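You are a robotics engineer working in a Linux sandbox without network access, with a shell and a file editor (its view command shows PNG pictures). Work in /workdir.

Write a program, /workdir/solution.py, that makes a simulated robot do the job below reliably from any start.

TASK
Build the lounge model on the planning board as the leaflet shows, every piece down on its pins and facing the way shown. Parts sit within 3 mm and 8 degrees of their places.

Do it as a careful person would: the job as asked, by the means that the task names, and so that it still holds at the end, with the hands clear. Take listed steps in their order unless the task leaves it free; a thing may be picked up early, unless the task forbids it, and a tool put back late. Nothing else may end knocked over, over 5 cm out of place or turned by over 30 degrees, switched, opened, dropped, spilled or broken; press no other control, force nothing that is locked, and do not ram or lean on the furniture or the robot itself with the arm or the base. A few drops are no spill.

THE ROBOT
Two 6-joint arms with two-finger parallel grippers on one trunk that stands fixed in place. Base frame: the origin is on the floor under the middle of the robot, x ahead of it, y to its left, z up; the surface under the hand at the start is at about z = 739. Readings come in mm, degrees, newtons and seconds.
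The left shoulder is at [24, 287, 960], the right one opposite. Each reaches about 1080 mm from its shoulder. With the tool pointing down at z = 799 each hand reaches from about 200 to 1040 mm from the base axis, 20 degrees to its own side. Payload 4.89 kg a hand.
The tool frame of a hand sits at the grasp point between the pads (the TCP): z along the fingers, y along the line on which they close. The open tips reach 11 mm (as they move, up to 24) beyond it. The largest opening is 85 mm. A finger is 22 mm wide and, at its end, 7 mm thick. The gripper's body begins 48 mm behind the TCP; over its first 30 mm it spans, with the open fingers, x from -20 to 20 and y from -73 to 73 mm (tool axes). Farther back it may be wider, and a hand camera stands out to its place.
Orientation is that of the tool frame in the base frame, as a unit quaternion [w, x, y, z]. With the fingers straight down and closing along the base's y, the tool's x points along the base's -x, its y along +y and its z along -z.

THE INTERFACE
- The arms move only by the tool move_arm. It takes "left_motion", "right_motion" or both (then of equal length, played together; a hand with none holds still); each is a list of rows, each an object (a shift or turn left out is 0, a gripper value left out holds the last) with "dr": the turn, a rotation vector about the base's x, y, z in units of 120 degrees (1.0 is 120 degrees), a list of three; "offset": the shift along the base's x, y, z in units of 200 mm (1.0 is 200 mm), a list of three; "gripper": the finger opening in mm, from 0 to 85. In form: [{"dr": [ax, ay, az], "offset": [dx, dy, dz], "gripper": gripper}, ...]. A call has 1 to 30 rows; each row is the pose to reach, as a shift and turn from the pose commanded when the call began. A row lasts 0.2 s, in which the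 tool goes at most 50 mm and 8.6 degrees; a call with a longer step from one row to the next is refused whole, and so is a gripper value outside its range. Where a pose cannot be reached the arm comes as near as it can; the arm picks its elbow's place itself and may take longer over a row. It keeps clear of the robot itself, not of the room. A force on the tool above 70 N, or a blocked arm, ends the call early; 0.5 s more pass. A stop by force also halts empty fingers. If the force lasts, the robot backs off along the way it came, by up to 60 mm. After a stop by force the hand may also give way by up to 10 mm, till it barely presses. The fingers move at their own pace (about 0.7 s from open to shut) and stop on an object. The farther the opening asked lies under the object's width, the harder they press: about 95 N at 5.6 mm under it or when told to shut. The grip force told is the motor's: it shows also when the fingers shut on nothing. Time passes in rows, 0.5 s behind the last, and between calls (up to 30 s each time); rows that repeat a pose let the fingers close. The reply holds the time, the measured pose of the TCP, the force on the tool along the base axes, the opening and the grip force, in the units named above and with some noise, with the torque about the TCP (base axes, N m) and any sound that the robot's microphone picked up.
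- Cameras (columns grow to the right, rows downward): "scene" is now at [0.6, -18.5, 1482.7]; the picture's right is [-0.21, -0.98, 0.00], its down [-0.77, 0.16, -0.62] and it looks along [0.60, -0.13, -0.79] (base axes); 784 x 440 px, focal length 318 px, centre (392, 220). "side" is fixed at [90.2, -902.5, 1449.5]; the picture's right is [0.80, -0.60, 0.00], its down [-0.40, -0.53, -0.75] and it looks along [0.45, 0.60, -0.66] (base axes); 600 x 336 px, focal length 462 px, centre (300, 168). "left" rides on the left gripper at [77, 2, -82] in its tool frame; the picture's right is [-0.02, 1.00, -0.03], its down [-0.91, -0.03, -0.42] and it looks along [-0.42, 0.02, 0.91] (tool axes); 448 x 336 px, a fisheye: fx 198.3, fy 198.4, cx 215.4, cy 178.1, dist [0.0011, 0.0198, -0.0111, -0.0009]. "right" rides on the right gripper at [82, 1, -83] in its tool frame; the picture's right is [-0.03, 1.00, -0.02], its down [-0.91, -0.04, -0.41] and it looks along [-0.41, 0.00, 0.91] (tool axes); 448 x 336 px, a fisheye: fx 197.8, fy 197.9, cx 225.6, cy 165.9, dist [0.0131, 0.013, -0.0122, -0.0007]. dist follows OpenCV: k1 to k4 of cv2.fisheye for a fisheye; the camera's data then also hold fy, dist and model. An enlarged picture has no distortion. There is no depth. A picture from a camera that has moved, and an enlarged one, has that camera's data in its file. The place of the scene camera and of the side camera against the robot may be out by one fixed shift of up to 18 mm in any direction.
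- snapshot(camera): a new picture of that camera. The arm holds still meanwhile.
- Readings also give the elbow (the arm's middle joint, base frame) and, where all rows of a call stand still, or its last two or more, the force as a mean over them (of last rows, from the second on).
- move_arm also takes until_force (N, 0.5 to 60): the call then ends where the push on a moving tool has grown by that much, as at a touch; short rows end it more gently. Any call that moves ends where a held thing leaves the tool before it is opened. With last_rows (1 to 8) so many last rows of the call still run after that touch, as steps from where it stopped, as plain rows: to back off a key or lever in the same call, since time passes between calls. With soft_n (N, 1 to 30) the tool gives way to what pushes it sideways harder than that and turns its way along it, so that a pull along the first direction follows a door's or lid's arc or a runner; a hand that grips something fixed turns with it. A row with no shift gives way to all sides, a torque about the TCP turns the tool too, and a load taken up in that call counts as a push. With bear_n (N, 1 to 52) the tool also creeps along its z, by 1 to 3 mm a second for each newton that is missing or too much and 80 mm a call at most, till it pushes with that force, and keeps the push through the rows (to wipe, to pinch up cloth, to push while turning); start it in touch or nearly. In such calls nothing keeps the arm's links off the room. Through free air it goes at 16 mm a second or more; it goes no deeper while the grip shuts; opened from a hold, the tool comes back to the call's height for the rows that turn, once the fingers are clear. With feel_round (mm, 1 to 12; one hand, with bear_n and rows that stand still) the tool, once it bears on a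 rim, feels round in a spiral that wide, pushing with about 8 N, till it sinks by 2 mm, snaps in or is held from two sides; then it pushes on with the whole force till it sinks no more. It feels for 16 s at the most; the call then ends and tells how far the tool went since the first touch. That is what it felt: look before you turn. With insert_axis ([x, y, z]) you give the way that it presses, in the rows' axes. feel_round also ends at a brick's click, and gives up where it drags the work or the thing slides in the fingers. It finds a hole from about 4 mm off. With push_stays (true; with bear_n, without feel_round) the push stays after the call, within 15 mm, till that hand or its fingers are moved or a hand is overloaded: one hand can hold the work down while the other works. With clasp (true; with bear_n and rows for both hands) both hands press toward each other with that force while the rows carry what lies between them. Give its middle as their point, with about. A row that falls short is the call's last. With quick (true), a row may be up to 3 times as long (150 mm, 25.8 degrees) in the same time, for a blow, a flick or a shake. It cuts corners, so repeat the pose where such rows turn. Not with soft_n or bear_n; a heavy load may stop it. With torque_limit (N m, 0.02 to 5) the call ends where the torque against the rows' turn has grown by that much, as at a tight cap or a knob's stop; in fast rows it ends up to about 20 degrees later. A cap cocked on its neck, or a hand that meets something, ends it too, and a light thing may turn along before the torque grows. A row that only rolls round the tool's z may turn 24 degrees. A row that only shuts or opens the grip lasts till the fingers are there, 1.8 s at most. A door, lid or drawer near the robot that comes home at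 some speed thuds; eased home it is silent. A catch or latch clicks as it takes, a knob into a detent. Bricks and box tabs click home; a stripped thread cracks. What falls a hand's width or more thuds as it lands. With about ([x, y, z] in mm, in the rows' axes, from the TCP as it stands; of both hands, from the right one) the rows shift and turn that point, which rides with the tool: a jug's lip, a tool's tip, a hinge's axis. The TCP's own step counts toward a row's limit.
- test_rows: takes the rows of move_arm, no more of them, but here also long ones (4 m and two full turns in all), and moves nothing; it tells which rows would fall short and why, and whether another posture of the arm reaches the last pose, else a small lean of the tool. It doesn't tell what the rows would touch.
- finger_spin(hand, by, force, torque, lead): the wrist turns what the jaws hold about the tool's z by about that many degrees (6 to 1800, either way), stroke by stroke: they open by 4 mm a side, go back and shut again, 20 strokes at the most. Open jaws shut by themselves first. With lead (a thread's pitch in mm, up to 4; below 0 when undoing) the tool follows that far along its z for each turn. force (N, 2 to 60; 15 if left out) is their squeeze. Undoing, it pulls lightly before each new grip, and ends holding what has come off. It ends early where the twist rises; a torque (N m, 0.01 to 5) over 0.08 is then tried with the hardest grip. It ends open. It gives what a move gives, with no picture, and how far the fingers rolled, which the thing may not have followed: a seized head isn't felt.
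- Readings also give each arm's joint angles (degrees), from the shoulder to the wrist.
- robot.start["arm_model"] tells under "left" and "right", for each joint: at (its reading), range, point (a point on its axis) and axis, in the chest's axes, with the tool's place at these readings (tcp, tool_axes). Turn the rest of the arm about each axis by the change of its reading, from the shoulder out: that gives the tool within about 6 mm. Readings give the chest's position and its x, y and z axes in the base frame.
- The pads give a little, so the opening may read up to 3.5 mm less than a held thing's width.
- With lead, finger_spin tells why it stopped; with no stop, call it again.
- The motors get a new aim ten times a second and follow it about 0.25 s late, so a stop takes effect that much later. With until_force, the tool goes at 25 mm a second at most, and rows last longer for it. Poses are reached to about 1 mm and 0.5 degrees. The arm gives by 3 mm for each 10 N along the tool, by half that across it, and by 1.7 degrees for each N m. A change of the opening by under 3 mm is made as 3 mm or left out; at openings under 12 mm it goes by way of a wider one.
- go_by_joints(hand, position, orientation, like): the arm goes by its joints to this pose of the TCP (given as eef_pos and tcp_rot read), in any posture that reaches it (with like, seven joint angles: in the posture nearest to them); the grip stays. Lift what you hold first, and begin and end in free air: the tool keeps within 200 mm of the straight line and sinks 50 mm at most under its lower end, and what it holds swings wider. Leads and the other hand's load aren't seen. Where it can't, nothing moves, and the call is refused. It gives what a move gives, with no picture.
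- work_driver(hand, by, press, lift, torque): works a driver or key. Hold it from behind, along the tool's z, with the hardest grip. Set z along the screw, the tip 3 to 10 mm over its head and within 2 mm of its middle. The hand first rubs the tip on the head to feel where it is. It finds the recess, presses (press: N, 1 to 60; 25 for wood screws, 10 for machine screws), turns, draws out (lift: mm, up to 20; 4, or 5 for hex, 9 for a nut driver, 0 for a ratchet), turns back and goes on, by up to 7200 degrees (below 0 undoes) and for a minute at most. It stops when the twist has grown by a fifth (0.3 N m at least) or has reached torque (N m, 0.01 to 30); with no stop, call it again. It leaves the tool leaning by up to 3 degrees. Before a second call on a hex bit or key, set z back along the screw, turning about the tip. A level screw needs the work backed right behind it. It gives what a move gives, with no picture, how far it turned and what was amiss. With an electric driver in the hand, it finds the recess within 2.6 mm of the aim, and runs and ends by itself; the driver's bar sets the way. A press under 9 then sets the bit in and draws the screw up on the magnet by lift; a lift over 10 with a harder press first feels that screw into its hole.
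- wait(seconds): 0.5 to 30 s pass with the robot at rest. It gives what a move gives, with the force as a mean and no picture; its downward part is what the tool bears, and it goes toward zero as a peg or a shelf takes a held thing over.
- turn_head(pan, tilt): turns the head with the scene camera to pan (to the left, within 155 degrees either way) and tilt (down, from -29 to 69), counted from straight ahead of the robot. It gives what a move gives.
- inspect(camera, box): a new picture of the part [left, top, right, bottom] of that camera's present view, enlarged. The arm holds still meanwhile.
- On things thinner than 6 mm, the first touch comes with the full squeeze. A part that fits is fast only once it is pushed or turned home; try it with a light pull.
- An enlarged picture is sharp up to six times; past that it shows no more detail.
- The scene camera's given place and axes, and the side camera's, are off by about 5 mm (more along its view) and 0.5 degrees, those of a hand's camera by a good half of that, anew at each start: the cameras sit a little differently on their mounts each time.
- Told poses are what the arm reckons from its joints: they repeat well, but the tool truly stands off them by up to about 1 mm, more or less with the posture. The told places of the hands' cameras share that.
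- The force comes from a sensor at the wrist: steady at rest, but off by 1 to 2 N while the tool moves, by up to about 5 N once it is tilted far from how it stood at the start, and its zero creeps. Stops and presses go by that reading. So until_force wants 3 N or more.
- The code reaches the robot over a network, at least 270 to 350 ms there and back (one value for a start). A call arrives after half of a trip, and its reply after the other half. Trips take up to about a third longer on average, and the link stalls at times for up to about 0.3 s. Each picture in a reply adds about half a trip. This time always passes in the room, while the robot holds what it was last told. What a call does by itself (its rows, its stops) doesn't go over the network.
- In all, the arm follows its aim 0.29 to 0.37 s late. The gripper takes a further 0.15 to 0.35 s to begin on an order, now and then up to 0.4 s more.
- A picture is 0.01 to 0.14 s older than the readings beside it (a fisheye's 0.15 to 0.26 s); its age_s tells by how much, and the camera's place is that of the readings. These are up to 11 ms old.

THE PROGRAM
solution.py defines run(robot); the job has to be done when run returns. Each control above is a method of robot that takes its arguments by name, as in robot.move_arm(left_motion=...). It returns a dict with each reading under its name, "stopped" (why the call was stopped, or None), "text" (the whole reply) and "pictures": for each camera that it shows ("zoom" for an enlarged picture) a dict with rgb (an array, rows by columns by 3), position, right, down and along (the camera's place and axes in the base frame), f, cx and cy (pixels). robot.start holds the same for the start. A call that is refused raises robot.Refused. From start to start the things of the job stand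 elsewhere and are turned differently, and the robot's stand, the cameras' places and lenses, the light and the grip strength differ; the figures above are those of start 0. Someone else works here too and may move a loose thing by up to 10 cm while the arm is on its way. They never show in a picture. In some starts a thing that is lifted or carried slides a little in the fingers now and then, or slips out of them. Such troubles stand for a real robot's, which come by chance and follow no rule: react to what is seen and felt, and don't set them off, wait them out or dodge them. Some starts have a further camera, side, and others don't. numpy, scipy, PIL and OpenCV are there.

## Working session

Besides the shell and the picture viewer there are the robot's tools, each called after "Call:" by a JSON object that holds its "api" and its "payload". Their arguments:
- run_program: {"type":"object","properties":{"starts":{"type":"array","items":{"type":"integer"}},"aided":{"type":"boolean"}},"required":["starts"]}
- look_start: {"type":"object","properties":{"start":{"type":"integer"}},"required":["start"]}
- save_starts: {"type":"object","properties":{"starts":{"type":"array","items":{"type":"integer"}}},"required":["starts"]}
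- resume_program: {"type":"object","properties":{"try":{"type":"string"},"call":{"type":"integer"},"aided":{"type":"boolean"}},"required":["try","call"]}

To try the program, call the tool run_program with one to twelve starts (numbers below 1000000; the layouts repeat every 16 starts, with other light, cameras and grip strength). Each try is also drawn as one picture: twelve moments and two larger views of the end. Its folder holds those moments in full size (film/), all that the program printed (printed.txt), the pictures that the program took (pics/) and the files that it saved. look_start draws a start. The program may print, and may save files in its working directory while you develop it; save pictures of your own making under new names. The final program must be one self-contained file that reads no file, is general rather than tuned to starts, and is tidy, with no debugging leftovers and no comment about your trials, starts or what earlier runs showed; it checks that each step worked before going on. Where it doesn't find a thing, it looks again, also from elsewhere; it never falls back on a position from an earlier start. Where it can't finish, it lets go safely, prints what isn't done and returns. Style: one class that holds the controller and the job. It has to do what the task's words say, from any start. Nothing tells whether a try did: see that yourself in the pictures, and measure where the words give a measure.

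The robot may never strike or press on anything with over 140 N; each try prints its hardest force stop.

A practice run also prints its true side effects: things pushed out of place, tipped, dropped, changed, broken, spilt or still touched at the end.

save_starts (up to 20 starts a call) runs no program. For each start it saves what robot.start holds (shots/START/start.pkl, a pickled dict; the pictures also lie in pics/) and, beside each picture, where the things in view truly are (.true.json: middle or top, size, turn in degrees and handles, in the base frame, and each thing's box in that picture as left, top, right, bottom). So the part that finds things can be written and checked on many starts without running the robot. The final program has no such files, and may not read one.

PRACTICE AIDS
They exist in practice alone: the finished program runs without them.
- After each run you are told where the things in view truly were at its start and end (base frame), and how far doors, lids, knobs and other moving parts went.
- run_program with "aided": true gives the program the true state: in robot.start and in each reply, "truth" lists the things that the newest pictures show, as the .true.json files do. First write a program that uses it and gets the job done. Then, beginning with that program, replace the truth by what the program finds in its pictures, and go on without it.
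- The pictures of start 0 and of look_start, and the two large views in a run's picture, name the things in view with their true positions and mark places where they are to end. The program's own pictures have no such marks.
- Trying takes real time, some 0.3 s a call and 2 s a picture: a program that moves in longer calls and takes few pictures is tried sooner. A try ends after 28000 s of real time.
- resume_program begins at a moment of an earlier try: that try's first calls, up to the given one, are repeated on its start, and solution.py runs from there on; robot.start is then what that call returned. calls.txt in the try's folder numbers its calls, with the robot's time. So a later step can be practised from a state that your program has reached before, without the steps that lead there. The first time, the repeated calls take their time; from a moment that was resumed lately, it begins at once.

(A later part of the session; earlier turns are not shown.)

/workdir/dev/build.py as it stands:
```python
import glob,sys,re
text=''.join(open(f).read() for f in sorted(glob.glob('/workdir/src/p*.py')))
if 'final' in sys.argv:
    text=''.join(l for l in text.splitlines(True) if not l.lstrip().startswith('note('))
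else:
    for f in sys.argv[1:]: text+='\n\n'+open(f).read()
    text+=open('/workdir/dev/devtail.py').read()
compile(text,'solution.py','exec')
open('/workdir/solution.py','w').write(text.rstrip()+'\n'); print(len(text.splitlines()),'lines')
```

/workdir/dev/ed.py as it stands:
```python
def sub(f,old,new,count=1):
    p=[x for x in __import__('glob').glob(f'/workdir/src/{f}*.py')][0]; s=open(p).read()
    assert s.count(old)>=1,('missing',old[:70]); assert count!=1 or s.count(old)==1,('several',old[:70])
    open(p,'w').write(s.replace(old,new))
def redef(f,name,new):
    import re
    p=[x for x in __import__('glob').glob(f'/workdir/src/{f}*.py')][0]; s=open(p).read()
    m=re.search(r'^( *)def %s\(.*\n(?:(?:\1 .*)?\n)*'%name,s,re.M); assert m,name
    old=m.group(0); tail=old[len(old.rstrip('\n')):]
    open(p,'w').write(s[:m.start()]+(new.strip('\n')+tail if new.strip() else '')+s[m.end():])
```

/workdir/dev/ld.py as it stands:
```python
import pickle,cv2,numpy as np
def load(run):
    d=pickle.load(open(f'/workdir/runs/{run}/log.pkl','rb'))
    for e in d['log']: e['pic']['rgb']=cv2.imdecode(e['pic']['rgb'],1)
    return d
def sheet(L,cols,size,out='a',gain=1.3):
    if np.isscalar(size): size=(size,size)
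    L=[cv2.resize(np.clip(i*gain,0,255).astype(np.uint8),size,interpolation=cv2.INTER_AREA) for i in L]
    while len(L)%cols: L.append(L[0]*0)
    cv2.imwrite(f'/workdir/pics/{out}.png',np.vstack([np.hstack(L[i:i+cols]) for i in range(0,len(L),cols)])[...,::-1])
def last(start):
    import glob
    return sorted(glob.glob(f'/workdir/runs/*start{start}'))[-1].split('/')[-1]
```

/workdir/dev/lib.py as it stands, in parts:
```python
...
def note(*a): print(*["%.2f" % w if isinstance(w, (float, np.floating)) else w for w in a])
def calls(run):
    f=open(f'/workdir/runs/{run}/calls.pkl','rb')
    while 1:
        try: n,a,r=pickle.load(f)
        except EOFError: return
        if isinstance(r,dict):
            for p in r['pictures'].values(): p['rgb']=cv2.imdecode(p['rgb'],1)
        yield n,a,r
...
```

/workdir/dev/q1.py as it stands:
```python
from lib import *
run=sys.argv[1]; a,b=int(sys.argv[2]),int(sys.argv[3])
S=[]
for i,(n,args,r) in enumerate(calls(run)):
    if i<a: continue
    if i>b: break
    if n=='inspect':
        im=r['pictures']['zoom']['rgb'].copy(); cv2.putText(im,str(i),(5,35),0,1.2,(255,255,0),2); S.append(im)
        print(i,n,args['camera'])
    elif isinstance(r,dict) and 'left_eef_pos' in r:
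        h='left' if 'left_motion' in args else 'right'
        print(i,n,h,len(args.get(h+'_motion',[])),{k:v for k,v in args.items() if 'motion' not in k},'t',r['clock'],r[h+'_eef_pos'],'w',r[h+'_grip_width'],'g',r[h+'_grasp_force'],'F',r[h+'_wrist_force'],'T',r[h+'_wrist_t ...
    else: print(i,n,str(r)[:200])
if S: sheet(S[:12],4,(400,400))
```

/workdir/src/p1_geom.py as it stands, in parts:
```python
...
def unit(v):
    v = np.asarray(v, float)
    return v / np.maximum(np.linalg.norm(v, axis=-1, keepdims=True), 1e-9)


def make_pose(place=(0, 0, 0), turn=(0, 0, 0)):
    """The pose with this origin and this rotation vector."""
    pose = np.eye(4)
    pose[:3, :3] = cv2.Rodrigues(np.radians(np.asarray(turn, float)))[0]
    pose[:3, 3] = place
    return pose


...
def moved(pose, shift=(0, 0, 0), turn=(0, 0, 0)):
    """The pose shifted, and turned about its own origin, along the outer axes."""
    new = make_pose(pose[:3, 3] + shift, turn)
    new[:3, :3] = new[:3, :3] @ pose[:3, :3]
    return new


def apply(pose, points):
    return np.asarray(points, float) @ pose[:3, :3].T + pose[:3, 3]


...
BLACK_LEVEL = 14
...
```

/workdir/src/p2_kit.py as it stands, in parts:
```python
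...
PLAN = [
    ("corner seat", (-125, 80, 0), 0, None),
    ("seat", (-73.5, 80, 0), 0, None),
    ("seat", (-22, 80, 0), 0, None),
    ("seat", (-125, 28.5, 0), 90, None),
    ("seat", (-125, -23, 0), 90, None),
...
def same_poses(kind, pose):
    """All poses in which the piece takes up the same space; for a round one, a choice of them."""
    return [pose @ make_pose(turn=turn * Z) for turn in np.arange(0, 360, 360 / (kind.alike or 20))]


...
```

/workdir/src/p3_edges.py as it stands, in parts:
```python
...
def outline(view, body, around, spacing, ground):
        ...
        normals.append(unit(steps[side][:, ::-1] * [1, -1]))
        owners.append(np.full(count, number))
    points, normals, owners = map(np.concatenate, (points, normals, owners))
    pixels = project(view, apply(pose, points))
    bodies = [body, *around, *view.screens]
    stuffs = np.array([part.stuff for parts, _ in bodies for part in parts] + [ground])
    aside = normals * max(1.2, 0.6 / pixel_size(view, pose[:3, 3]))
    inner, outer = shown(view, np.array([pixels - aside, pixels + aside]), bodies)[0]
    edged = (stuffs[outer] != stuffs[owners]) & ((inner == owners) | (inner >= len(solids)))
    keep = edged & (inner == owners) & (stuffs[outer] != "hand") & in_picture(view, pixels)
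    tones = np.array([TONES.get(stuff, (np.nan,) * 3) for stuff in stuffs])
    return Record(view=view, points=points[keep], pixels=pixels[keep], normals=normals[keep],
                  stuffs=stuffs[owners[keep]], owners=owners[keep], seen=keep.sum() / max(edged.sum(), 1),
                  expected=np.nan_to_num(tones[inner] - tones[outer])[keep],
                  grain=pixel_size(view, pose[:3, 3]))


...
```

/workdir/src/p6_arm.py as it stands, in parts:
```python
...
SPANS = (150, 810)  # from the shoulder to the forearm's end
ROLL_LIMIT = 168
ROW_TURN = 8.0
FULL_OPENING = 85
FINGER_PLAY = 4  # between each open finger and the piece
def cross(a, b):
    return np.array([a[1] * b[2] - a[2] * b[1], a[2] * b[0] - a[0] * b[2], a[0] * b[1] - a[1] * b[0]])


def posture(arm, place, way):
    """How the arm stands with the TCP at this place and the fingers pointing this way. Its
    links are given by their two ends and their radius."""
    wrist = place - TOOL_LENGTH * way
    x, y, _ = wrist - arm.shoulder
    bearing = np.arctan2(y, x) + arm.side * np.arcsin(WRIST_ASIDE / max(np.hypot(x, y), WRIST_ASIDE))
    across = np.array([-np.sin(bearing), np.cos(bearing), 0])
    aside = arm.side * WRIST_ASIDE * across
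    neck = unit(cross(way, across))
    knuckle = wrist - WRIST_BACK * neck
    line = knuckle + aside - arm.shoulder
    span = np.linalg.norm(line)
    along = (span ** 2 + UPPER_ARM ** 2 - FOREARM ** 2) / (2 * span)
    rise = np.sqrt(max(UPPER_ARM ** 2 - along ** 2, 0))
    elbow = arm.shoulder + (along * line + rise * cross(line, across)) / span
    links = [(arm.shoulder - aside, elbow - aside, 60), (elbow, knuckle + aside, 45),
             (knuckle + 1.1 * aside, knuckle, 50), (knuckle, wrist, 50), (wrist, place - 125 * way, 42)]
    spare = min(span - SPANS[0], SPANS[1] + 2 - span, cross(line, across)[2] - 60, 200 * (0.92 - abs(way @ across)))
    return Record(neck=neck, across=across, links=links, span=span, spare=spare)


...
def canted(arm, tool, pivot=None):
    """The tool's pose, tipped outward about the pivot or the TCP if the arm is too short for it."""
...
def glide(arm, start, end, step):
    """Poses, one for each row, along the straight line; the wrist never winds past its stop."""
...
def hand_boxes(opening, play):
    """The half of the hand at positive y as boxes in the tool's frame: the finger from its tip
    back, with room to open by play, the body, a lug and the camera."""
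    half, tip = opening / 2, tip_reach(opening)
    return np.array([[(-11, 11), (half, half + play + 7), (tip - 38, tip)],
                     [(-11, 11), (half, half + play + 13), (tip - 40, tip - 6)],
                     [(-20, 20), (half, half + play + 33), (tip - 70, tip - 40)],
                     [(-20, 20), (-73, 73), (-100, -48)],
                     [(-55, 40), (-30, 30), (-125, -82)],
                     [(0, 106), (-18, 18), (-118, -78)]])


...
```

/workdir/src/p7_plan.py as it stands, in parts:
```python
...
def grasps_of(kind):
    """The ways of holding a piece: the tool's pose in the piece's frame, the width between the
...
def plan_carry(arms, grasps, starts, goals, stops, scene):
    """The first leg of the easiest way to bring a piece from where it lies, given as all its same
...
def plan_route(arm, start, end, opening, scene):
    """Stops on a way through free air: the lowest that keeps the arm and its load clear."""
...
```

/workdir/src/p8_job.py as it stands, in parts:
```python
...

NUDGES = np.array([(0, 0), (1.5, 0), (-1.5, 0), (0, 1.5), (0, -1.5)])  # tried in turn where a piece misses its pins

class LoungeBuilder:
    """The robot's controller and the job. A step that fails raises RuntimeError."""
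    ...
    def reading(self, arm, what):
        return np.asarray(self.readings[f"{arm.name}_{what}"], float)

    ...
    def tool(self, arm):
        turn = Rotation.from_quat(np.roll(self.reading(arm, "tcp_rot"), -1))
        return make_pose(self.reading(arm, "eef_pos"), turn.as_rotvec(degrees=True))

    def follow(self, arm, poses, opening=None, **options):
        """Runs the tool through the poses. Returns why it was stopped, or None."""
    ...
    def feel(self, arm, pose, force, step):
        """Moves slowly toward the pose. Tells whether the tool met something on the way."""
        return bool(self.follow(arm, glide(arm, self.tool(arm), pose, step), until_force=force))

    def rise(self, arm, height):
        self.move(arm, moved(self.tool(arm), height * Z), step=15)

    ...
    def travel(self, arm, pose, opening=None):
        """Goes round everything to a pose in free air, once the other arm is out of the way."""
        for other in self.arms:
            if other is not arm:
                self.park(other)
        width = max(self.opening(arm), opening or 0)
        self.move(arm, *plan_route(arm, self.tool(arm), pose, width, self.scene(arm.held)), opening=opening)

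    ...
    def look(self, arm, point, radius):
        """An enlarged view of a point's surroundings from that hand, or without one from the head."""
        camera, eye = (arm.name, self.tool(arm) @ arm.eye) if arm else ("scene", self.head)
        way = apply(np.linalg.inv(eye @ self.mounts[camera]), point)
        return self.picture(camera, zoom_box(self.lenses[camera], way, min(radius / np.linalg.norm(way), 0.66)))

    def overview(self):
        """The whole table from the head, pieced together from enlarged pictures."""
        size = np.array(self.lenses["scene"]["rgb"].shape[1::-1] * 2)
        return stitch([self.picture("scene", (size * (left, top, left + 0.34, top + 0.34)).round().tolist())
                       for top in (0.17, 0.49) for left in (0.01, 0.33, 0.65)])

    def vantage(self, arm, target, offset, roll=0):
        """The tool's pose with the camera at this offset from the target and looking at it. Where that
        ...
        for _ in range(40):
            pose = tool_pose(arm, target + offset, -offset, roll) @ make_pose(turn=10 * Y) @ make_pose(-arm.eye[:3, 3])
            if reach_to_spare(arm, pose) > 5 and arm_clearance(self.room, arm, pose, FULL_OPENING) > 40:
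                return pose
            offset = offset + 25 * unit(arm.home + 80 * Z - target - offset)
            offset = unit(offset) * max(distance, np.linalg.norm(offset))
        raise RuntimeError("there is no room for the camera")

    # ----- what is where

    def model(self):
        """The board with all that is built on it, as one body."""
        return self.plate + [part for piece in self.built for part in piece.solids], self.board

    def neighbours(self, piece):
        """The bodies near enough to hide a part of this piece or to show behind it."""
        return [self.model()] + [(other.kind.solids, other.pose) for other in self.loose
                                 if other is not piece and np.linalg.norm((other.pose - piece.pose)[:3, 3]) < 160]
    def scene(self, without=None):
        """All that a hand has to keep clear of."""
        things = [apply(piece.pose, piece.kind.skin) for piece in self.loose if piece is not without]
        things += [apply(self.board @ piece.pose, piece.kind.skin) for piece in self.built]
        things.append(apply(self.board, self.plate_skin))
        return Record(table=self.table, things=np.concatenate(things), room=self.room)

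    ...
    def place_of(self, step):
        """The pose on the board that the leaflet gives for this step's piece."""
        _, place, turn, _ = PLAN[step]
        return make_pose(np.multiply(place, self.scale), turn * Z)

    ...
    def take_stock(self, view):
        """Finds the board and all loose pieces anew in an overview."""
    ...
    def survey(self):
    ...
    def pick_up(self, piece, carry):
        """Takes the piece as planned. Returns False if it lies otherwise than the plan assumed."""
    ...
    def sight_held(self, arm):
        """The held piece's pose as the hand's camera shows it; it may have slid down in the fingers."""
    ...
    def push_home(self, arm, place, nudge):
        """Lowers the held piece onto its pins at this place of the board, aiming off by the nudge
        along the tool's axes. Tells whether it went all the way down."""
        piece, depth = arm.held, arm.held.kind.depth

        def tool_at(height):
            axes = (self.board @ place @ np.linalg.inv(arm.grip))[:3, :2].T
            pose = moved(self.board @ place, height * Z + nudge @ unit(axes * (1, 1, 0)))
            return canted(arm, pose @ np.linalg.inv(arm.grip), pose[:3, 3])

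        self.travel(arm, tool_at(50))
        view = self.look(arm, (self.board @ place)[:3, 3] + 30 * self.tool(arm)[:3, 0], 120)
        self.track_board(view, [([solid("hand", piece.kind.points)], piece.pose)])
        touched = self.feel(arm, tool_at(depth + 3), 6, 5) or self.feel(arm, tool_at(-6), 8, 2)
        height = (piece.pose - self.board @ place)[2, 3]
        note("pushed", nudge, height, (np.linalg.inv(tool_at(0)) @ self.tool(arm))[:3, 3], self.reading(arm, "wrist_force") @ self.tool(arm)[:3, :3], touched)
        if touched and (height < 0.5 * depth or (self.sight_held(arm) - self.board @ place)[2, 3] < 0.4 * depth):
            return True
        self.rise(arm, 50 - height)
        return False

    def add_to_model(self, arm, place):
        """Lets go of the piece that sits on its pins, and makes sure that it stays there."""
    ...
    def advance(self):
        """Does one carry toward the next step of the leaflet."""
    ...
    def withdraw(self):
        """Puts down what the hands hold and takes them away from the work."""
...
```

View /workdir/pics/a.png

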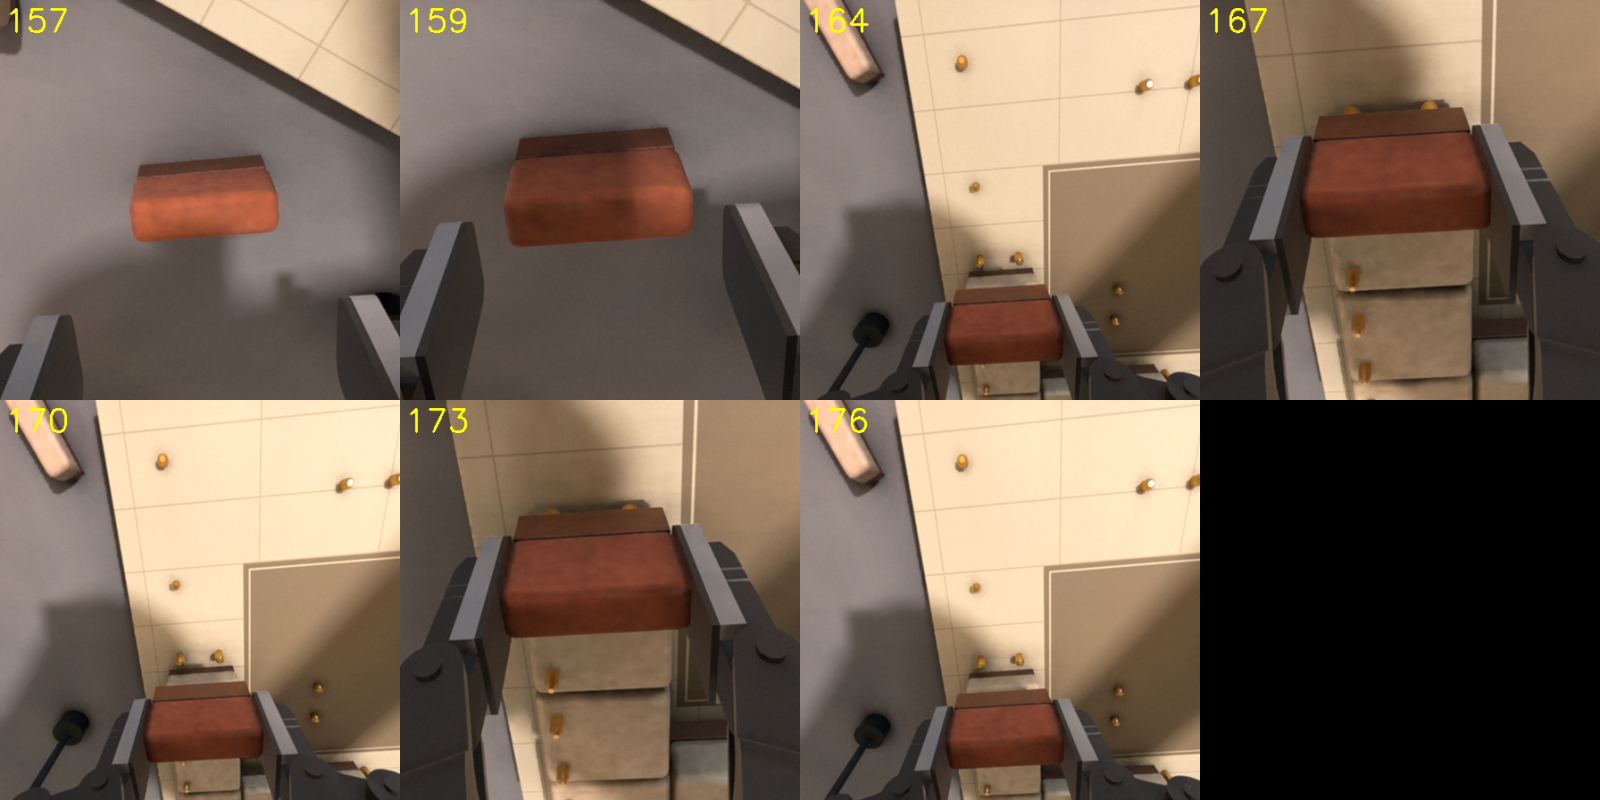

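```bash
cd /workdir/dev && python3 - <<'E'
from lib import *
for i,(n,a,r) in enumerate(calls('011_start134')):
    if 261<=i<=264 and n=='move_arm':
        print(i,list(a), len(list(a.values())[0])); print({k:v for k,v in r.items() if k not in('pictures','text') and ('pos' in k or 'joint' in k or 'elbow' in k or not k.startswith(('left','right','chest','head')))})
        if i==261: print(r['text'][-600:])
E
awk '$1>=251 && $1<=268' ../runs/011_start137/notes.txt | grep -v route | cut -c1-150;  python3 q1.py 011_start137 252 266 >/dev/null; grep -h -A1 "pushed" ../runs/011_start1{30,35,37,41,43}/notes.txt | grep -B1 held | cut -c1-100
```

```text
261 ['right_motion'] 13
{'stopped': None, 'clock': 608.2, 'left_eef_pos': [409.6, 460.4, 1220.5], 'left_joint angles': [-28.9, -20.9, 0.0, 95.4, 74.5, 90.1, 0.0], 'left_elbow': [-69.9, 339.9, 1356.9], 'right_eef_pos': [304.4, 320.0, 857.9], 'right_joint angles': [61.8, 46.5, 0.0, 66.4, 112.5, 90.1, 38.4], 'right_elbow': [199.0, -145.2, 1253.0], "right joints allow a turn about the tool's z of": [0.0, -210.0], 'chest position': [0.1, 0.1, 959.9]}
, 95.4, 74.5, 90.1, 0.0]
left_elbow: [-69.9, 339.9, 1356.9]
right_eef_pos: [304.4, 320.0, 857.9]
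right_tcp_rot: [-0.001, -0.203, 0.979, -0.003]
right_wrist_force: [0.2, 0.2, -0.7]
right_mean force: [-0.13, 0.48, -0.17]
right_wrist_torque: [-0.02, 0.03, 0.03]
right_grip_width: 53.5
right_grasp_force: 0.0
right_joint angles: [61.8, 46.5, 0.0, 66.4, 112.5, 90.1, 38.4]
right_elbow: [199.0, -145.2, 1253.0]
right joints allow a turn about the tool's z of: [0.0, -210.0]
chest position: [0.1, 0.1, 959.9]
chest axes: [[1.0, 0.0, 0.0001], [0.0, 1.0, 0.0], [-0.0001, 0.0, 1.0]]
head pan, tilt: [0.0, 50.1]
263 ['right_motion'] 4
{'stopped': None, 'clock': 609.8, 'left_eef_pos': [410.0, 460.2, 1220.5], 'left_joint angles': [-28.9, -20.9, 0.0, 95.3, 74.5, 90.1, 0.1], 'left_elbow': [-68.9, 341.1, 1356.9], 'right_eef_pos': [304.5, 320.0, 857.8], 'right_joint angles': [61.8, 46.5, 0.0, 66.4, 112.5, 90.1, 38.4], 'right_elbow': [199.0, -145.2, 1253.0], "right joints allow a turn about the tool's z of": [0.0, -210.0], 'chest position': [0.2, 0.1, 959.9]}
264 ['right_motion'] 25
{'stopped': None, 'clock': 615.9, 'left_eef_pos': [410.0, 460.2, 1220.5], 'left_joint angles': [-28.9, -20.9, 0.0, 95.3, 74.5, 90.1, 0.1], 'left_elbow': [-68.9, 341.1, 1356.9], 'right_eef_pos': [410.0, -459.9, 1220.0], 'right_joint angles': [-28.8, -21.1, 0.0, 95.5, 74.6, 90.0, -0.2], 'right_elbow': [-70.2, -340.1, 1357.1], "right joints allow a turn about the tool's z of": [170.0, -170.0], 'chest position': [0.3, -0.0, 959.9]}
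251 track board [-0.11  0.22] -0.03 0.77 399
251 placed backrest [ 0.04 -0.66] 0.71
251 PLAN 11 backrest [ 853.14 -407.75] right 0.68 True w 15.27 contact 350 lean 15.00
254 look backrest [-0.68  1.24] -0.60 0.88 0.81 1.63
256 look backrest [0.09 0.31] -0.01 0.72 1.63 2.27
258 grip 15.10 15.27 39.8 [-0.4  -0.26  0.11]
261 track board [0.06 0.56] 0.09 0.84 328
263 pushed [0. 0.] 2.78 [-0.1 -0.1 -2.9] [ 1.73  0.43 -2.54] True
266 track board [0.19 0.13] 0.01 0.80 288
266 placed backrest [-1.53 -0.69] 0.31
266 TROUBLE the backrest does not sit in its place
121 pushed [0. 0.] 4.51 [-0.59 -0.06 -4.5 ] [-0.99 -1.2   0.6 ] True
122 held [ 0.91  0.25 -0.54] 0.47 0.78
--
126 pushed [1.5 0. ] 16.20 [  0.59   0.21 -16.2 ] [ 0.26  0.26 -1.5 ] True
127 held [ 0.23 -0.39  0.73] -0.06 0.86
--
345 pushed [0. 0.] 4.10 [ 0.01  0.05 -4.1 ] [ 0.39 -1.05  1.4 ] True
346 held [-0.56 -0.16 -0.04] 1.31 0.98
--
323 pushed [0. 0.] 7.36 [-0.32  0.2  -7.36] [-0.41 -0.49 -1.2 ] True
324 held [ 0.08 -0.51 -1.19] 3.10 0.75
--
343 pushed [0. 0.] 14.36 [  0.09  -0.15 -14.36] [ 0.33 -1.57 -0.49] True
344 held [ 0.95 -0.05 -1.52] -1.32 1.00
--
364 pushed [0. 0.] 12.57 [ -0.74   0.   -12.56] [ 0.14  0.38 -1.3 ] True
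365 held [-0.01 -0.64 -0.46] -0.35 0.66
--
121 pushed [0. 0.] 7.03 [ 0.28 -0.16 -7.03] [ 0.51  0.27 -0.7 ] True
122 held [-0.58 -0.77  9.47] 1.80 0.76
--
296 pushed [0. 0.] 4.78 [-0.46  0.55 -4.78] [-0.7  -0.09 -1.1 ] True
297 held [-1.09 -0.48  4.99] 3.72 0.54
--
163 pushed [0. 0.] 5.23 [ 0.83 -0.05 -5.23] [-0.83 -2.59 -2.5 ] True
164 held [ 0.06  0.17 -0.15] -0.34 0.93
--
168 pushed [1.5 0. ] 15.73 [  0.38   0.03 -15.73] [ 0.3   0.09 -2.5 ] True
169 held [-0.76 -0.33  0.14] -0.41 0.97
```

View /workdir/pics/a.png

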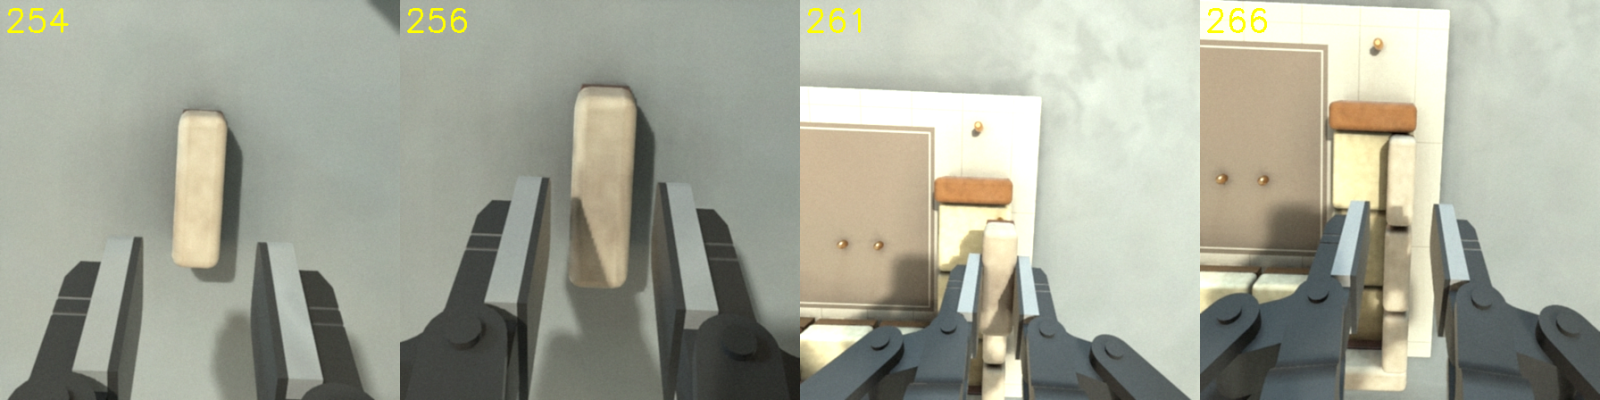

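```bash
cd /workdir/dev && cat probe9.py | head -40; head -c 1500 ../runs/009_start104/printed.txt; python3 - <<'E'
import pickle,glob,numpy as np
R=[]
for d in glob.glob('/workdir/runs/01[01]_start*'):
    f=open(d+'/calls.pkl','rb')
    while 1:
        try: n,a,r=pickle.load(f)
        except EOFError: break
        if n=='move_arm' and isinstance(r,dict):
            for h,s in(('left',-1),('right',1)):
                j=r[h+'_joint angles']
                if j[0]*s>45: R.append((round(j[0]*s/3)*3,j[1],d[-3:],h,r[h+'_eef_pos']))
for k in sorted({r[0] for r in R}): print(max(r for r in R if r[0]==k))
E
```

```text
def run(robot):
    b = LoungeBuilder(robot); b.open_eyes()
    pan = b.overview()
    m, g = find_board(pan, TABLE_MIDDLE + 20 * Z, 450, np.arange(0, 360, 2.5), np.arange(.87, 1.16, .025))
    c = g[:3, 3]
    for arm in b.arms:
        s = np.array([1, arm.side, 1])
        for eye, target in (((380, 480, 1330), (520, 680, 850)), ((480, 300, 1330), (900, 300, 850))):
            target = s * target
            pose = b.vantage(arm, target, s * eye - target)
            for shift in ((0, 0, 0), (0, -70 * arm.side, 0), (-70, 0, 0)):
                p = pose @ make_pose(shift)
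                b.move(arm, p); b.look(arm, target + (p - pose)[:3, 3], 650); note("stereo", arm.name)
        back = unit((arm.shoulder - c) * [1, 1, 0])
        for dist, slant, swing, roll in ((420, 10, 0, 0), (350, 35, 70, 90), (250, 15, 0, 160), (260, 40, 0, 0), (350, 35, -70, -90), (240, 15, 0, -100)):
            off = dist * make_pose(turn=swing * Z)[:3, :3] @ (Z * np.cos(np.radians(slant)) + back * np.sin(np.radians(slant)))
            pose = b.vantage(arm, c, off, roll)
            if pose is None: note("none"); continue
            try: b.move(arm, pose)
            except RuntimeError as e: print(e); continue
            b.look(arm, c, 240); note("cal", arm.name, (pose @ arm.eye)[:3, 3] - c, off, roll, b.reading(arm, "joint angles")[6], roll_of(arm,pose))
        b.move(arm, b.parking_pose(arm))
    if abs(c[0] - 565) < 25 and c[1] < -90:
        arm = b.arms[0]
        for roll in (0, 160):
            for way in (-Z, unit([-1, 0, -2])):
                T = b.tool(arm)
                P = [tool_pose(arm, (x, 350, 760), way, roll) for x in range(480, 200, -20)]
                r = robot.test_rows(left_motion=[{"offset": ((p - T)[:3, 3] / 200).tolist(), "dr": (turn_between(T, p) / 120).tolist()} for p in P])
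                note(roll, way, [int(posture(arm, p[:3, 3], way).spare) for p in P], r["text"][:900])
real 59 cpu 6 calls 62
(45, 63.2, '143', 'right', [557.2, 276.6, 768.1])
(48, 71.7, '129', 'right', [543.8, 332.5, 764.4])
(51, 69.4, '131', 'right', [525.4, 333.2, 764.0])
(54, 45.4, '134', 'right', [390.4, 229.0, 781.6])
(63, 46.5, '134', 'right', [304.5, 320.0, 857.8])
```

```bash
cd /workdir/dev && python3 - <<'E'
from ed import *
sub('p6','ROLL_LIMIT = 168\n','ROLL_LIMIT = 168\nMOST_INWARD = 53  # swung farther across, the upper arm meets the trunk\n')
sub('p6','''    spare = min(span - SPANS[0], SPANS[1] + 2 - span, cross(line, across)[2] - 60, 200 * (0.92 - abs(way @ across)))''',
'''    spare = min(span - SPANS[0], SPANS[1] + 2 - span, cross(line, across)[2] - 60, 200 * (0.92 - abs(way @ across)),
                4 * (MOST_INWARD + arm.side * np.degrees(bearing)))''')
sub('p6','[[(-11, 11), (half, half + play + 7), (tip - 38, tip)],','[[(-11, 11), (half - play / 2, half + play + 7), (tip - 38, tip)],')
sub('p6','back, with room to open by play,','back, with room to move by play,')
sub('p3','edged = (stuffs[outer] != stuffs[owners]) & ((inner == owners) | (inner >= len(solids)))','edged = ((stuffs[outer] != stuffs[owners]) | (outer >= len(solids))) & ((inner == owners) | (inner >= len(solids)))')
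sub('p8','''        touched = self.feel(arm, tool_at(depth + 3), 6, 5) or self.feel(arm, tool_at(-6), 8, 2)
        height = (piece.pose - self.board @ place)[2, 3]
        note("pushed", nudge, height, (np.linalg.inv(tool_at(0)) @ self.tool(arm))[:3, 3], self.reading(arm, "wrist_force") @ self.tool(arm)[:3, :3], touched)
        if touched and (height < 0.5 * depth or (self.sight_held(arm) - self.board @ place)[2, 3] < 0.4 * depth):
            return True
        self.rise(arm, 50 - height)
''','''        touched = self.feel(arm, tool_at(depth + 3), 6, 5) or self.feel(arm, tool_at(-6), 8, 2)
        if 1 < height(piece.pose) < depth:
            note("stuck", height(piece.pose))
            touched = self.feel(arm, moved(self.tool(arm), -(height(piece.pose) + 8) * Z), 15, 2)
        note("pushed", nudge, height(piece.pose), (np.linalg.inv(tool_at(0)) @ self.tool(arm))[:3, 3], self.reading(arm, "wrist_force") @ self.tool(arm)[:3, :3], touched)
        if touched and (height(piece.pose) < 0.5 * depth or height(self.sight_held(arm)) < 0.4 * depth):
            return True
        self.rise(arm, 50 - height(piece.pose))
''')
sub('p8','''        self.travel(arm, tool_at(50))
''','''        def height(pose):
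            return (pose - self.board @ place)[2, 3]

        self.travel(arm, tool_at(50))
''')
sub('p8','''    # ----- what is where
''','''    def views_around(self, spot):
        """Views of a spot from above and from both sides."""
        arm = min(self.arms, key=lambda arm: np.linalg.norm(arm.shoulder - spot))
        back = unit((arm.shoulder - spot) * (1, 1, 0))
        views = []
        for slant, swing in ((0.65, -80), (0.1, 0), (0.65, 80)):
            self.travel(arm, self.vantage(arm, spot, 330 * unit(Z + slant * apply(make_pose(turn=swing * Z), back))))
            views.append(self.look(arm, spot, SEARCH_RADIUS + 30))
        return views

    # ----- what is where
''')
sub('p8','NUDGES = np','SEARCH_RADIUS = 120\nNUDGES = np')
E
cat > probe12.py <<'E'
def run(robot):
    import pickle
    b = LoungeBuilder(robot); b.survey()
    rng = np.random.default_rng(int(b.board[0, 3] * 100))
    k = int(rng.choice([1, 3, 5, 7, 9, 12]))
    for _ in range(30):
        if len(b.built) >= k: break
        try: b.advance()
        except RuntimeError as e:
            print(e); b.withdraw(); b.take_stock(b.overview())
    steps = {PLAN[s][0]: s for s in range(len(b.built), 19)}
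    names = list(steps); names = names[:2] + list(rng.permutation(names[2:]))
    D = []
    for name in names:
        if len(D) >= 8: break
        try:
            kind = b.kit[name]; piece = [p for p in b.loose if p.kind is kind][0]
            goals = same_poses(kind, b.board @ b.place_of(steps[name]))
            carry = plan_carry(b.arms, grasps_of(kind), same_poses(kind, piece.pose), goals, [], b.scene(piece))
            if not np.isfinite(carry.cost) or not b.pick_up(piece, carry): continue
            arm = carry.arm
            end = canted(arm, moved(carry.end @ np.linalg.inv(arm.grip), 50 * Z))
            stops = [b.tool(arm), *plan_route(arm, b.tool(arm), end, arm.width, b.scene(piece))]
            poses = [p for s, e in zip(stops, stops[1:]) for p in glide(arm, s, e, 40)]
            n = max(len(poses) - int(rng.choice([2, 3, 4, 5, 6, 8])), 1)
            b.follow(arm, poses[:n]); arm.held = None
            b.follow(arm, poses[n:n + 4], arm.width + 14)
            pose = b.tool(arm) @ arm.grip
            b.loose = [p for p in b.loose if p is not piece]
            spot = np.r_[pose[:2, 3], b.table + 20]
            views = b.views_around(spot)
            for v in views: v.image = np.uint8(v.image - BLACK_LEVEL)
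            D.append(dict(name=str(name), spot=spot, views=views, board=b.board, scale=b.scale, table=b.table, call=_calls,
                          built=[(p.kind.name, p.pose) for p in b.built], loose=[(p.kind.name, p.pose) for p in b.loose]))
            note("DROP", name, spot)
        except (RuntimeError, IndexError) as e:
            print(e); b.withdraw()
    b.withdraw(); b.overview()
    pickle.dump(D, open("drops.pkl", "wb"))
    b.look(None, b.board[:3, 3], 170)
E
cd .. && python3 dev/build.py dev/probe12.py
```

```text
1612 lines
```

Call:
{"api": "run_program", "payload": {"starts": [131,132,134,137,143,130], "aided": true}}

```text
start 131: the program ran to its end; ended at 791 s after 377 calls; force stops 0; side effects: lm frame was dropped, not set down; picture: runs/012_start131/film.png
truly, at the start (base frame, mm): planning board middle [509.0, -134.0, 751.0], turned -2.0 degrees; model seat middle [677.0, 21.0, 749.0], turned -84.0 degrees; model backrest middle [715.0, 188.0, 747.0], turned -142.0 degrees; model seat middle [608.0, 321.0, 749.0], turned -15.0 degrees; model corner backrest middle [922.0, -368.0, 747.0], turned -108.0 degrees; model backrest middle [686.0, -282.0, 747.0], turned 14.0 degrees; model seat middle [679.0, -532.0, 749.0], turned -24.0 degrees; model backrest middle [522.0, -581.0, 747.0], turned -127.0 degrees; model table top middle [765.0, 319.0, 739.0], turned 8.0 degrees; model seat middle [640.0, 107.0, 749.0], turned -168.0 degrees; model backrest middle [637.0, -375.0, 747.0], turned 111.0 degrees; model corner seat middle [817.0, -51.0, 749.0], turned 124.0 degrees; model lamp stand middle [758.0, -32.0, 771.0], turned -7.0 degrees; model armrest middle [745.0, -374.0, 753.0], turned -121.0 degrees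; model armrest middle [758.0, -183.0, 753.0], turned -166.0 degrees; model table frame middle [396.0, 220.0, 748.0], turned 0.0 degrees
truly, at the end (base frame, mm): planning board middle [509.0, -134.0, 751.0], turned -2.0 degrees; model seat middle [392.0, -150.0, 768.0], turned 88.0 degrees; model backrest middle [445.0, -40.0, 789.0], turned 177.0 degrees; model seat middle [492.0, -58.0, 768.0], turned -2.0 degrees; model corner backrest middle [396.0, -54.0, 789.0], turned -2.0 degrees; model backrest middle [493.0, -41.0, 789.0], turned -2.0 degrees; model seat middle [444.0, -56.0, 768.0], turned -2.0 degrees; model backrest middle [376.0, -150.0, 789.0], turned -92.0 degrees; model table top middle [512.0, -137.0, 762.0], turned 176.0 degrees; model seat middle [394.0, -102.0, 768.0], turned 88.0 degrees; model backrest middle [377.0, -101.0, 789.0], turned -92.0 degrees; model corner seat middle [396.0, -54.0, 768.0], turned -2.0 degrees; model lamp stand middle [371.0, -335.0, 747.0], turned -175.0 degrees; model armrest middle [390.0, -183.0, 771.0], turned 177.0 degrees; model armrest middle [524.0, -60.0, 771.0], turned -93.0 degrees; model table frame middle [445.0, -119.0, 773.0], turned -26.0 degrees
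real 600 cpu 93 calls 377

start 132: the program ran to its end; ended at 776 s after 336 calls; force stops 1, the hardest at 129 N; side effects: none; picture: runs/012_start132/film.png
truly, at the start (base frame, mm): planning board middle [696.0, 39.0, 747.0], turned -165.0 degrees; model seat middle [860.0, 501.0, 746.0], turned 111.0 degrees; model backrest middle [595.0, -143.0, 743.0], turned 36.0 degrees; model seat middle [769.0, -200.0, 746.0], turned -106.0 degrees; model corner backrest middle [657.0, 292.0, 743.0], turned -111.0 degrees; model backrest middle [503.0, -131.0, 743.0], turned 171.0 degrees; model seat middle [853.0, 247.0, 746.0], turned 58.0 degrees; model backrest middle [963.0, -340.0, 743.0], turned -11.0 degrees; model table top middle [786.0, 302.0, 736.0], turned -123.0 degrees; model seat middle [700.0, 374.0, 746.0], turned 81.0 degrees; model backrest middle [608.0, -222.0, 743.0], turned 98.0 degrees; model corner seat middle [668.0, 527.0, 746.0], turned 91.0 degrees; model lamp stand middle [796.0, -125.0, 768.0], turned -55.0 degrees; model armrest middle [686.0, -368.0, 749.0], turned -173.0 degrees; model armrest middle [700.0, -132.0, 749.0], turned 49.0 degrees; model table frame middle [586.0, 380.0, 745.0], turned 85.0 degrees
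truly, at the end (base frame, mm): planning board middle [696.0, 39.0, 747.0], turned -164.0 degrees; model seat middle [736.0, -27.0, 764.0], turned -164.0 degrees; model backrest middle [793.0, 100.0, 796.0], turned -139.0 degrees; model seat middle [782.0, -14.0, 764.0], turned -165.0 degrees; model corner backrest middle [806.0, 45.0, 785.0], turned -162.0 degrees; model backrest middle [503.0, -131.0, 743.0], turned 171.0 degrees; model seat middle [803.0, 91.0, 764.0], turned -74.0 degrees; model backrest middle [963.0, -340.0, 743.0], turned -11.0 degrees; model table top middle [781.0, 293.0, 736.0], turned -123.0 degrees; model seat middle [815.0, 44.0, 764.0], turned -74.0 degrees; model backrest middle [608.0, -222.0, 743.0], turned 98.0 degrees; model corner seat middle [828.0, -1.0, 764.0], turned -164.0 degrees; model lamp stand middle [760.0, 96.0, 786.0], turned -31.0 degrees; model armrest middle [705.0, -36.0, 768.0], turned -74.0 degrees; model armrest middle [793.0, 122.0, 768.0], turned 16.0 degrees; model table frame middle [713.0, 83.0, 763.0], turned 23.0 degrees
the fingers did not get hold of the table top
the lamp shade is not where it was
real 583 cpu 105 calls 336

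start 134: the program ran to its end; ended at 733 s after 323 calls; force stops 0; side effects: lm back1 was dropped, not set down; picture: runs/012_start134/film.png
truly, at the start (base frame, mm): planning board middle [625.0, -59.0, 766.0], turned -93.0 degrees; model seat middle [667.0, -490.0, 765.0], turned 70.0 degrees; model backrest middle [433.0, -471.0, 761.0], turned 8.0 degrees; model seat middle [596.0, 225.0, 765.0], turned 149.0 degrees; model corner backrest middle [564.0, -429.0, 761.0], turned 122.0 degrees; model backrest middle [390.0, 229.0, 761.0], turned -120.0 degrees; model seat middle [739.0, 181.0, 765.0], turned 106.0 degrees; model backrest middle [544.0, -535.0, 761.0], turned 130.0 degrees; model table top middle [479.0, 336.0, 753.0], turned 151.0 degrees; model seat middle [742.0, 304.0, 765.0], turned 87.0 degrees; model backrest middle [399.0, 0.0, 761.0], turned 111.0 degrees; model corner seat middle [615.0, 447.0, 765.0], turned -103.0 degrees; model lamp stand middle [424.0, -151.0, 790.0], turned 3.0 degrees; model armrest middle [725.0, -613.0, 768.0], turned -164.0 degrees; model armrest middle [557.0, -370.0, 768.0], turned 68.0 degrees; model table frame middle [304.0, 321.0, 764.0], turned -67.0 degrees
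truly, at the end (base frame, mm): planning board middle [625.0, -59.0, 766.0], turned -93.0 degrees; model seat middle [663.0, 74.0, 786.0], turned -3.0 degrees; model backrest middle [588.0, 36.0, 783.0], turned 1.0 degrees; model seat middle [716.0, 16.0, 786.0], turned -93.0 degrees; model corner backrest middle [705.0, 60.0, 810.0], turned -109.0 degrees; model backrest middle [390.0, 229.0, 761.0], turned -120.0 degrees; model seat middle [608.0, 78.0, 786.0], turned -4.0 degrees; model backrest middle [544.0, -535.0, 761.0], turned 130.0 degrees; model table top middle [603.0, -1.0, 780.0], turned -180.0 degrees; model seat middle [713.0, -40.0, 786.0], turned -93.0 degrees; model backrest middle [397.0, 0.0, 761.0], turned 112.0 degrees; model corner seat middle [719.0, 72.0, 786.0], turned -94.0 degrees; model lamp stand middle [416.0, 13.0, 771.0], turned -90.0 degrees; model armrest middle [711.0, -77.0, 790.0], turned 177.0 degrees; model armrest middle [570.0, 79.0, 790.0], turned 87.0 degrees; model table frame middle [508.0, -92.0, 785.0], turned 93.0 degrees
real 553 cpu 96 calls 323

start 137: the program crashed; ended at 355 s after 155 calls; force stops 0; side effects: lm frame is still touched; picture: runs/012_start137/film.png
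truly, at the start (base frame, mm): planning board middle [703.0, -96.0, 756.0], turned -94.0 degrees; model seat middle [514.0, 207.0, 754.0], turned -10.0 degrees; model backrest middle [853.0, -407.0, 751.0], turned 100.0 degrees; model seat middle [518.0, 386.0, 754.0], turned 167.0 degrees; model corner backrest middle [579.0, 193.0, 751.0], turned 171.0 degrees; model backrest middle [598.0, -358.0, 751.0], turned -64.0 degrees; model seat middle [896.0, 222.0, 754.0], turned 129.0 degrees; model backrest middle [348.0, -207.0, 751.0], turned -161.0 degrees; model table top middle [644.0, 399.0, 743.0], turned -107.0 degrees; model seat middle [650.0, 250.0, 754.0], turned -159.0 degrees; model backrest middle [667.0, 129.0, 751.0], turned -75.0 degrees; model corner seat middle [386.0, -137.0, 754.0], turned -120.0 degrees; model lamp stand middle [608.0, -582.0, 778.0], turned -71.0 degrees; model armrest middle [453.0, -292.0, 758.0], turned 127.0 degrees; model armrest middle [461.0, -153.0, 758.0], turned 83.0 degrees; model table frame middle [542.0, -416.0, 753.0], turned 93.0 degrees
truly, at the end (base frame, mm): planning board middle [703.0, -96.0, 756.0], turned -94.0 degrees; model seat middle [686.0, 67.0, 774.0], turned -40.0 degrees; model backrest middle [853.0, -407.0, 751.0], turned 100.0 degrees; model seat middle [518.0, 386.0, 754.0], turned 167.0 degrees; model corner backrest middle [579.0, 193.0, 751.0], turned 171.0 degrees; model backrest middle [598.0, -358.0, 751.0], turned -64.0 degrees; model seat middle [896.0, 222.0, 754.0], turned 129.0 degrees; model backrest middle [348.0, -207.0, 751.0], turned -161.0 degrees; model table top middle [644.0, 399.0, 743.0], turned -107.0 degrees; model seat middle [650.0, 250.0, 754.0], turned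 -159.0 degrees; model backrest middle [667.0, 129.0, 751.0], turned -75.0 degrees; model corner seat middle [793.0, 26.0, 774.0], turned -94.0 degrees; model lamp stand middle [608.0, -583.0, 778.0], turned -71.0 degrees; model armrest middle [453.0, -292.0, 758.0], turned 127.0 degrees; model armrest middle [495.0, -114.0, 746.0], turned 82.0 degrees; model table frame middle [608.0, -583.0, 883.0], turned 144.0 degrees
the sideboard is not where it was
the right arm fell short
real 321 cpu 64 calls 155
Traceback (most recent call last):
  File "solution.py", line 1538, in run
    if not np.isfinite(carry.cost) or not b.pick_up(piece, carry): continue
                                          ~~~~~~~~~^^^^^^^^^^^^^^
  File "solution.py", line 1343, in pick_up
    self.move(arm, moved(piece.pose @ grasp.pose, just_above * Z), step=20)
    ~~~~~~~~~^^^^^^^^^^^^^^^^^^^^^^^^^^^^^^^^^^^^^^^^^^^^^^^^^^^^^^^^^^^^^^
  File "solution.py", line 1101, in move
    raise RuntimeError(f"the {arm.name} arm fell short")
RuntimeError: the right arm fell short

During handling of the above exception, another exception occurred:

Traceback (most recent call last):
  File "solution.py", line 1610, in run
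    _run(_Logged(robot))
    ~~~~^^^^^^^^^^^^^^^^
  File "solution.py", line 1555, in run
    print(e); b.withdraw()
              ~~~~~~~~~~^^
  File "solution.py", line 1491, in withdraw
    self.rise(arm, 60)
    ~~~~~~~~~^^^^^^^^^
  File "solution.py", line 1108, in rise
    self.move(arm, moved(self.tool(arm), height * Z), step=15)
    ~~~~~~~~~^^^^^^^^^^^^^^^^^^^^^^^^^^^^^^^^^^^^^^^^^^^^^^^^^
  File "solution.py", line 1101, in move
    raise RuntimeError(f"the {arm.name} arm fell short")
RuntimeError: the right arm fell short

start 143: the program ran to its end; ended at 797 s after 355 calls; force stops 0; side effects: lm shade was dropped, not set down; picture: runs/012_start143/film.png
truly, at the start (base frame, mm): planning board middle [773.0, -63.0, 754.0], turned -91.0 degrees; model seat middle [666.0, 394.0, 753.0], turned -142.0 degrees; model backrest middle [597.0, -484.0, 750.0], turned -136.0 degrees; model seat middle [557.0, 278.0, 753.0], turned 144.0 degrees; model corner backrest middle [714.0, 146.0, 750.0], turned -169.0 degrees; model backrest middle [664.0, -471.0, 750.0], turned -24.0 degrees; model seat middle [756.0, 230.0, 753.0], turned 174.0 degrees; model backrest middle [553.0, -532.0, 750.0], turned -112.0 degrees; model table top middle [886.0, 269.0, 743.0], turned -13.0 degrees; model seat middle [653.0, 265.0, 753.0], turned 60.0 degrees; model backrest middle [833.0, -344.0, 750.0], turned 33.0 degrees; model corner seat middle [472.0, 96.0, 753.0], turned -100.0 degrees; model lamp stand middle [885.0, -615.0, 775.0], turned -127.0 degrees; model armrest middle [898.0, 409.0, 756.0], turned -120.0 degrees; model armrest middle [713.0, -353.0, 756.0], turned 119.0 degrees; model table frame middle [528.0, -238.0,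 752.0], turned -127.0 degrees
truly, at the end (base frame, mm): planning board middle [773.0, -63.0, 754.0], turned -91.0 degrees; model seat middle [802.0, 53.0, 771.0], turned -1.0 degrees; model backrest middle [597.0, -484.0, 750.0], turned -136.0 degrees; model seat middle [848.0, -44.0, 771.0], turned -91.0 degrees; model corner backrest middle [849.0, 52.0, 792.0], turned -91.0 degrees; model backrest middle [865.0, 3.0, 792.0], turned 89.0 degrees; model seat middle [753.0, 54.0, 771.0], turned -1.0 degrees; model backrest middle [553.0, -532.0, 750.0], turned -112.0 degrees; model table top middle [750.0, 131.0, 743.0], turned -39.0 degrees; model seat middle [849.0, 4.0, 771.0], turned -92.0 degrees; model backrest middle [786.0, -99.0, 769.0], turned 13.0 degrees; model corner seat middle [849.0, 52.0, 771.0], turned -91.0 degrees; model lamp stand middle [734.0, -103.0, 793.0], turned -67.0 degrees; model armrest middle [721.0, 54.0, 775.0], turned 89.0 degrees; model armrest middle [847.0, -76.0, 775.0], turned 179.0 degrees; model table frame middle [584.0, -94.0, 751.0], turned -145.0 degrees
real 594 cpu 85 calls 355

start 130: the program ran to its end; ended at 536 s after 234 calls; force stops 0; side effects: none; picture: runs/012_start130/film.png
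truly, at the start (base frame, mm): planning board middle [710.0, 52.0, 747.0], turned -79.0 degrees; model seat middle [450.0, 165.0, 746.0], turned -166.0 degrees; model backrest middle [421.0, -218.0, 743.0], turned 125.0 degrees; model seat middle [729.0, 300.0, 746.0], turned -13.0 degrees; model corner backrest middle [880.0, -281.0, 743.0], turned -147.0 degrees; model backrest middle [508.0, -87.0, 743.0], turned 2.0 degrees; model seat middle [700.0, 453.0, 746.0], turned 39.0 degrees; model backrest middle [538.0, 288.0, 743.0], turned 84.0 degrees; model table top middle [488.0, 514.0, 735.0], turned -45.0 degrees; model seat middle [499.0, 400.0, 746.0], turned -25.0 degrees; model backrest middle [769.0, -200.0, 743.0], turned -94.0 degrees; model corner seat middle [635.0, 345.0, 746.0], turned -30.0 degrees; model lamp stand middle [794.0, -136.0, 768.0], turned -121.0 degrees; model armrest middle [481.0, 36.0, 749.0], turned -98.0 degrees; model armrest middle [815.0, -297.0, 749.0], turned -115.0 degrees; model table frame middle [669.0, -350.0, 745.0], turned -88.0 degrees
truly, at the end (base frame, mm): planning board middle [710.0, 52.0, 747.0], turned -79.0 degrees; model seat middle [624.0, 164.0, 775.0], turned -21.0 degrees; model backrest middle [551.0, -23.0, 738.0], turned 116.0 degrees; model seat middle [729.0, 300.0, 746.0], turned -13.0 degrees; model corner backrest middle [765.0, -68.0, 762.0], turned -94.0 degrees; model backrest middle [507.0, -87.0, 743.0], turned 0.0 degrees; model seat middle [700.0, 453.0, 746.0], turned 39.0 degrees; model backrest middle [538.0, 288.0, 743.0], turned 84.0 degrees; model table top middle [488.0, 514.0, 735.0], turned -45.0 degrees; model seat middle [499.0, 400.0, 746.0], turned -25.0 degrees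; model backrest middle [769.0, -200.0, 743.0], turned -94.0 degrees; model corner seat middle [764.0, 185.0, 765.0], turned -80.0 degrees; model lamp stand middle [703.0, -18.0, 759.0], turned -141.0 degrees; model armrest middle [603.0, 112.0, 758.0], turned -58.0 degrees; model armrest middle [815.0, -297.0, 749.0], turned -115.0 degrees; model table frame middle [687.0, 71.0, 768.0], turned 93.0 degrees
real 389 cpu 70 calls 234
```

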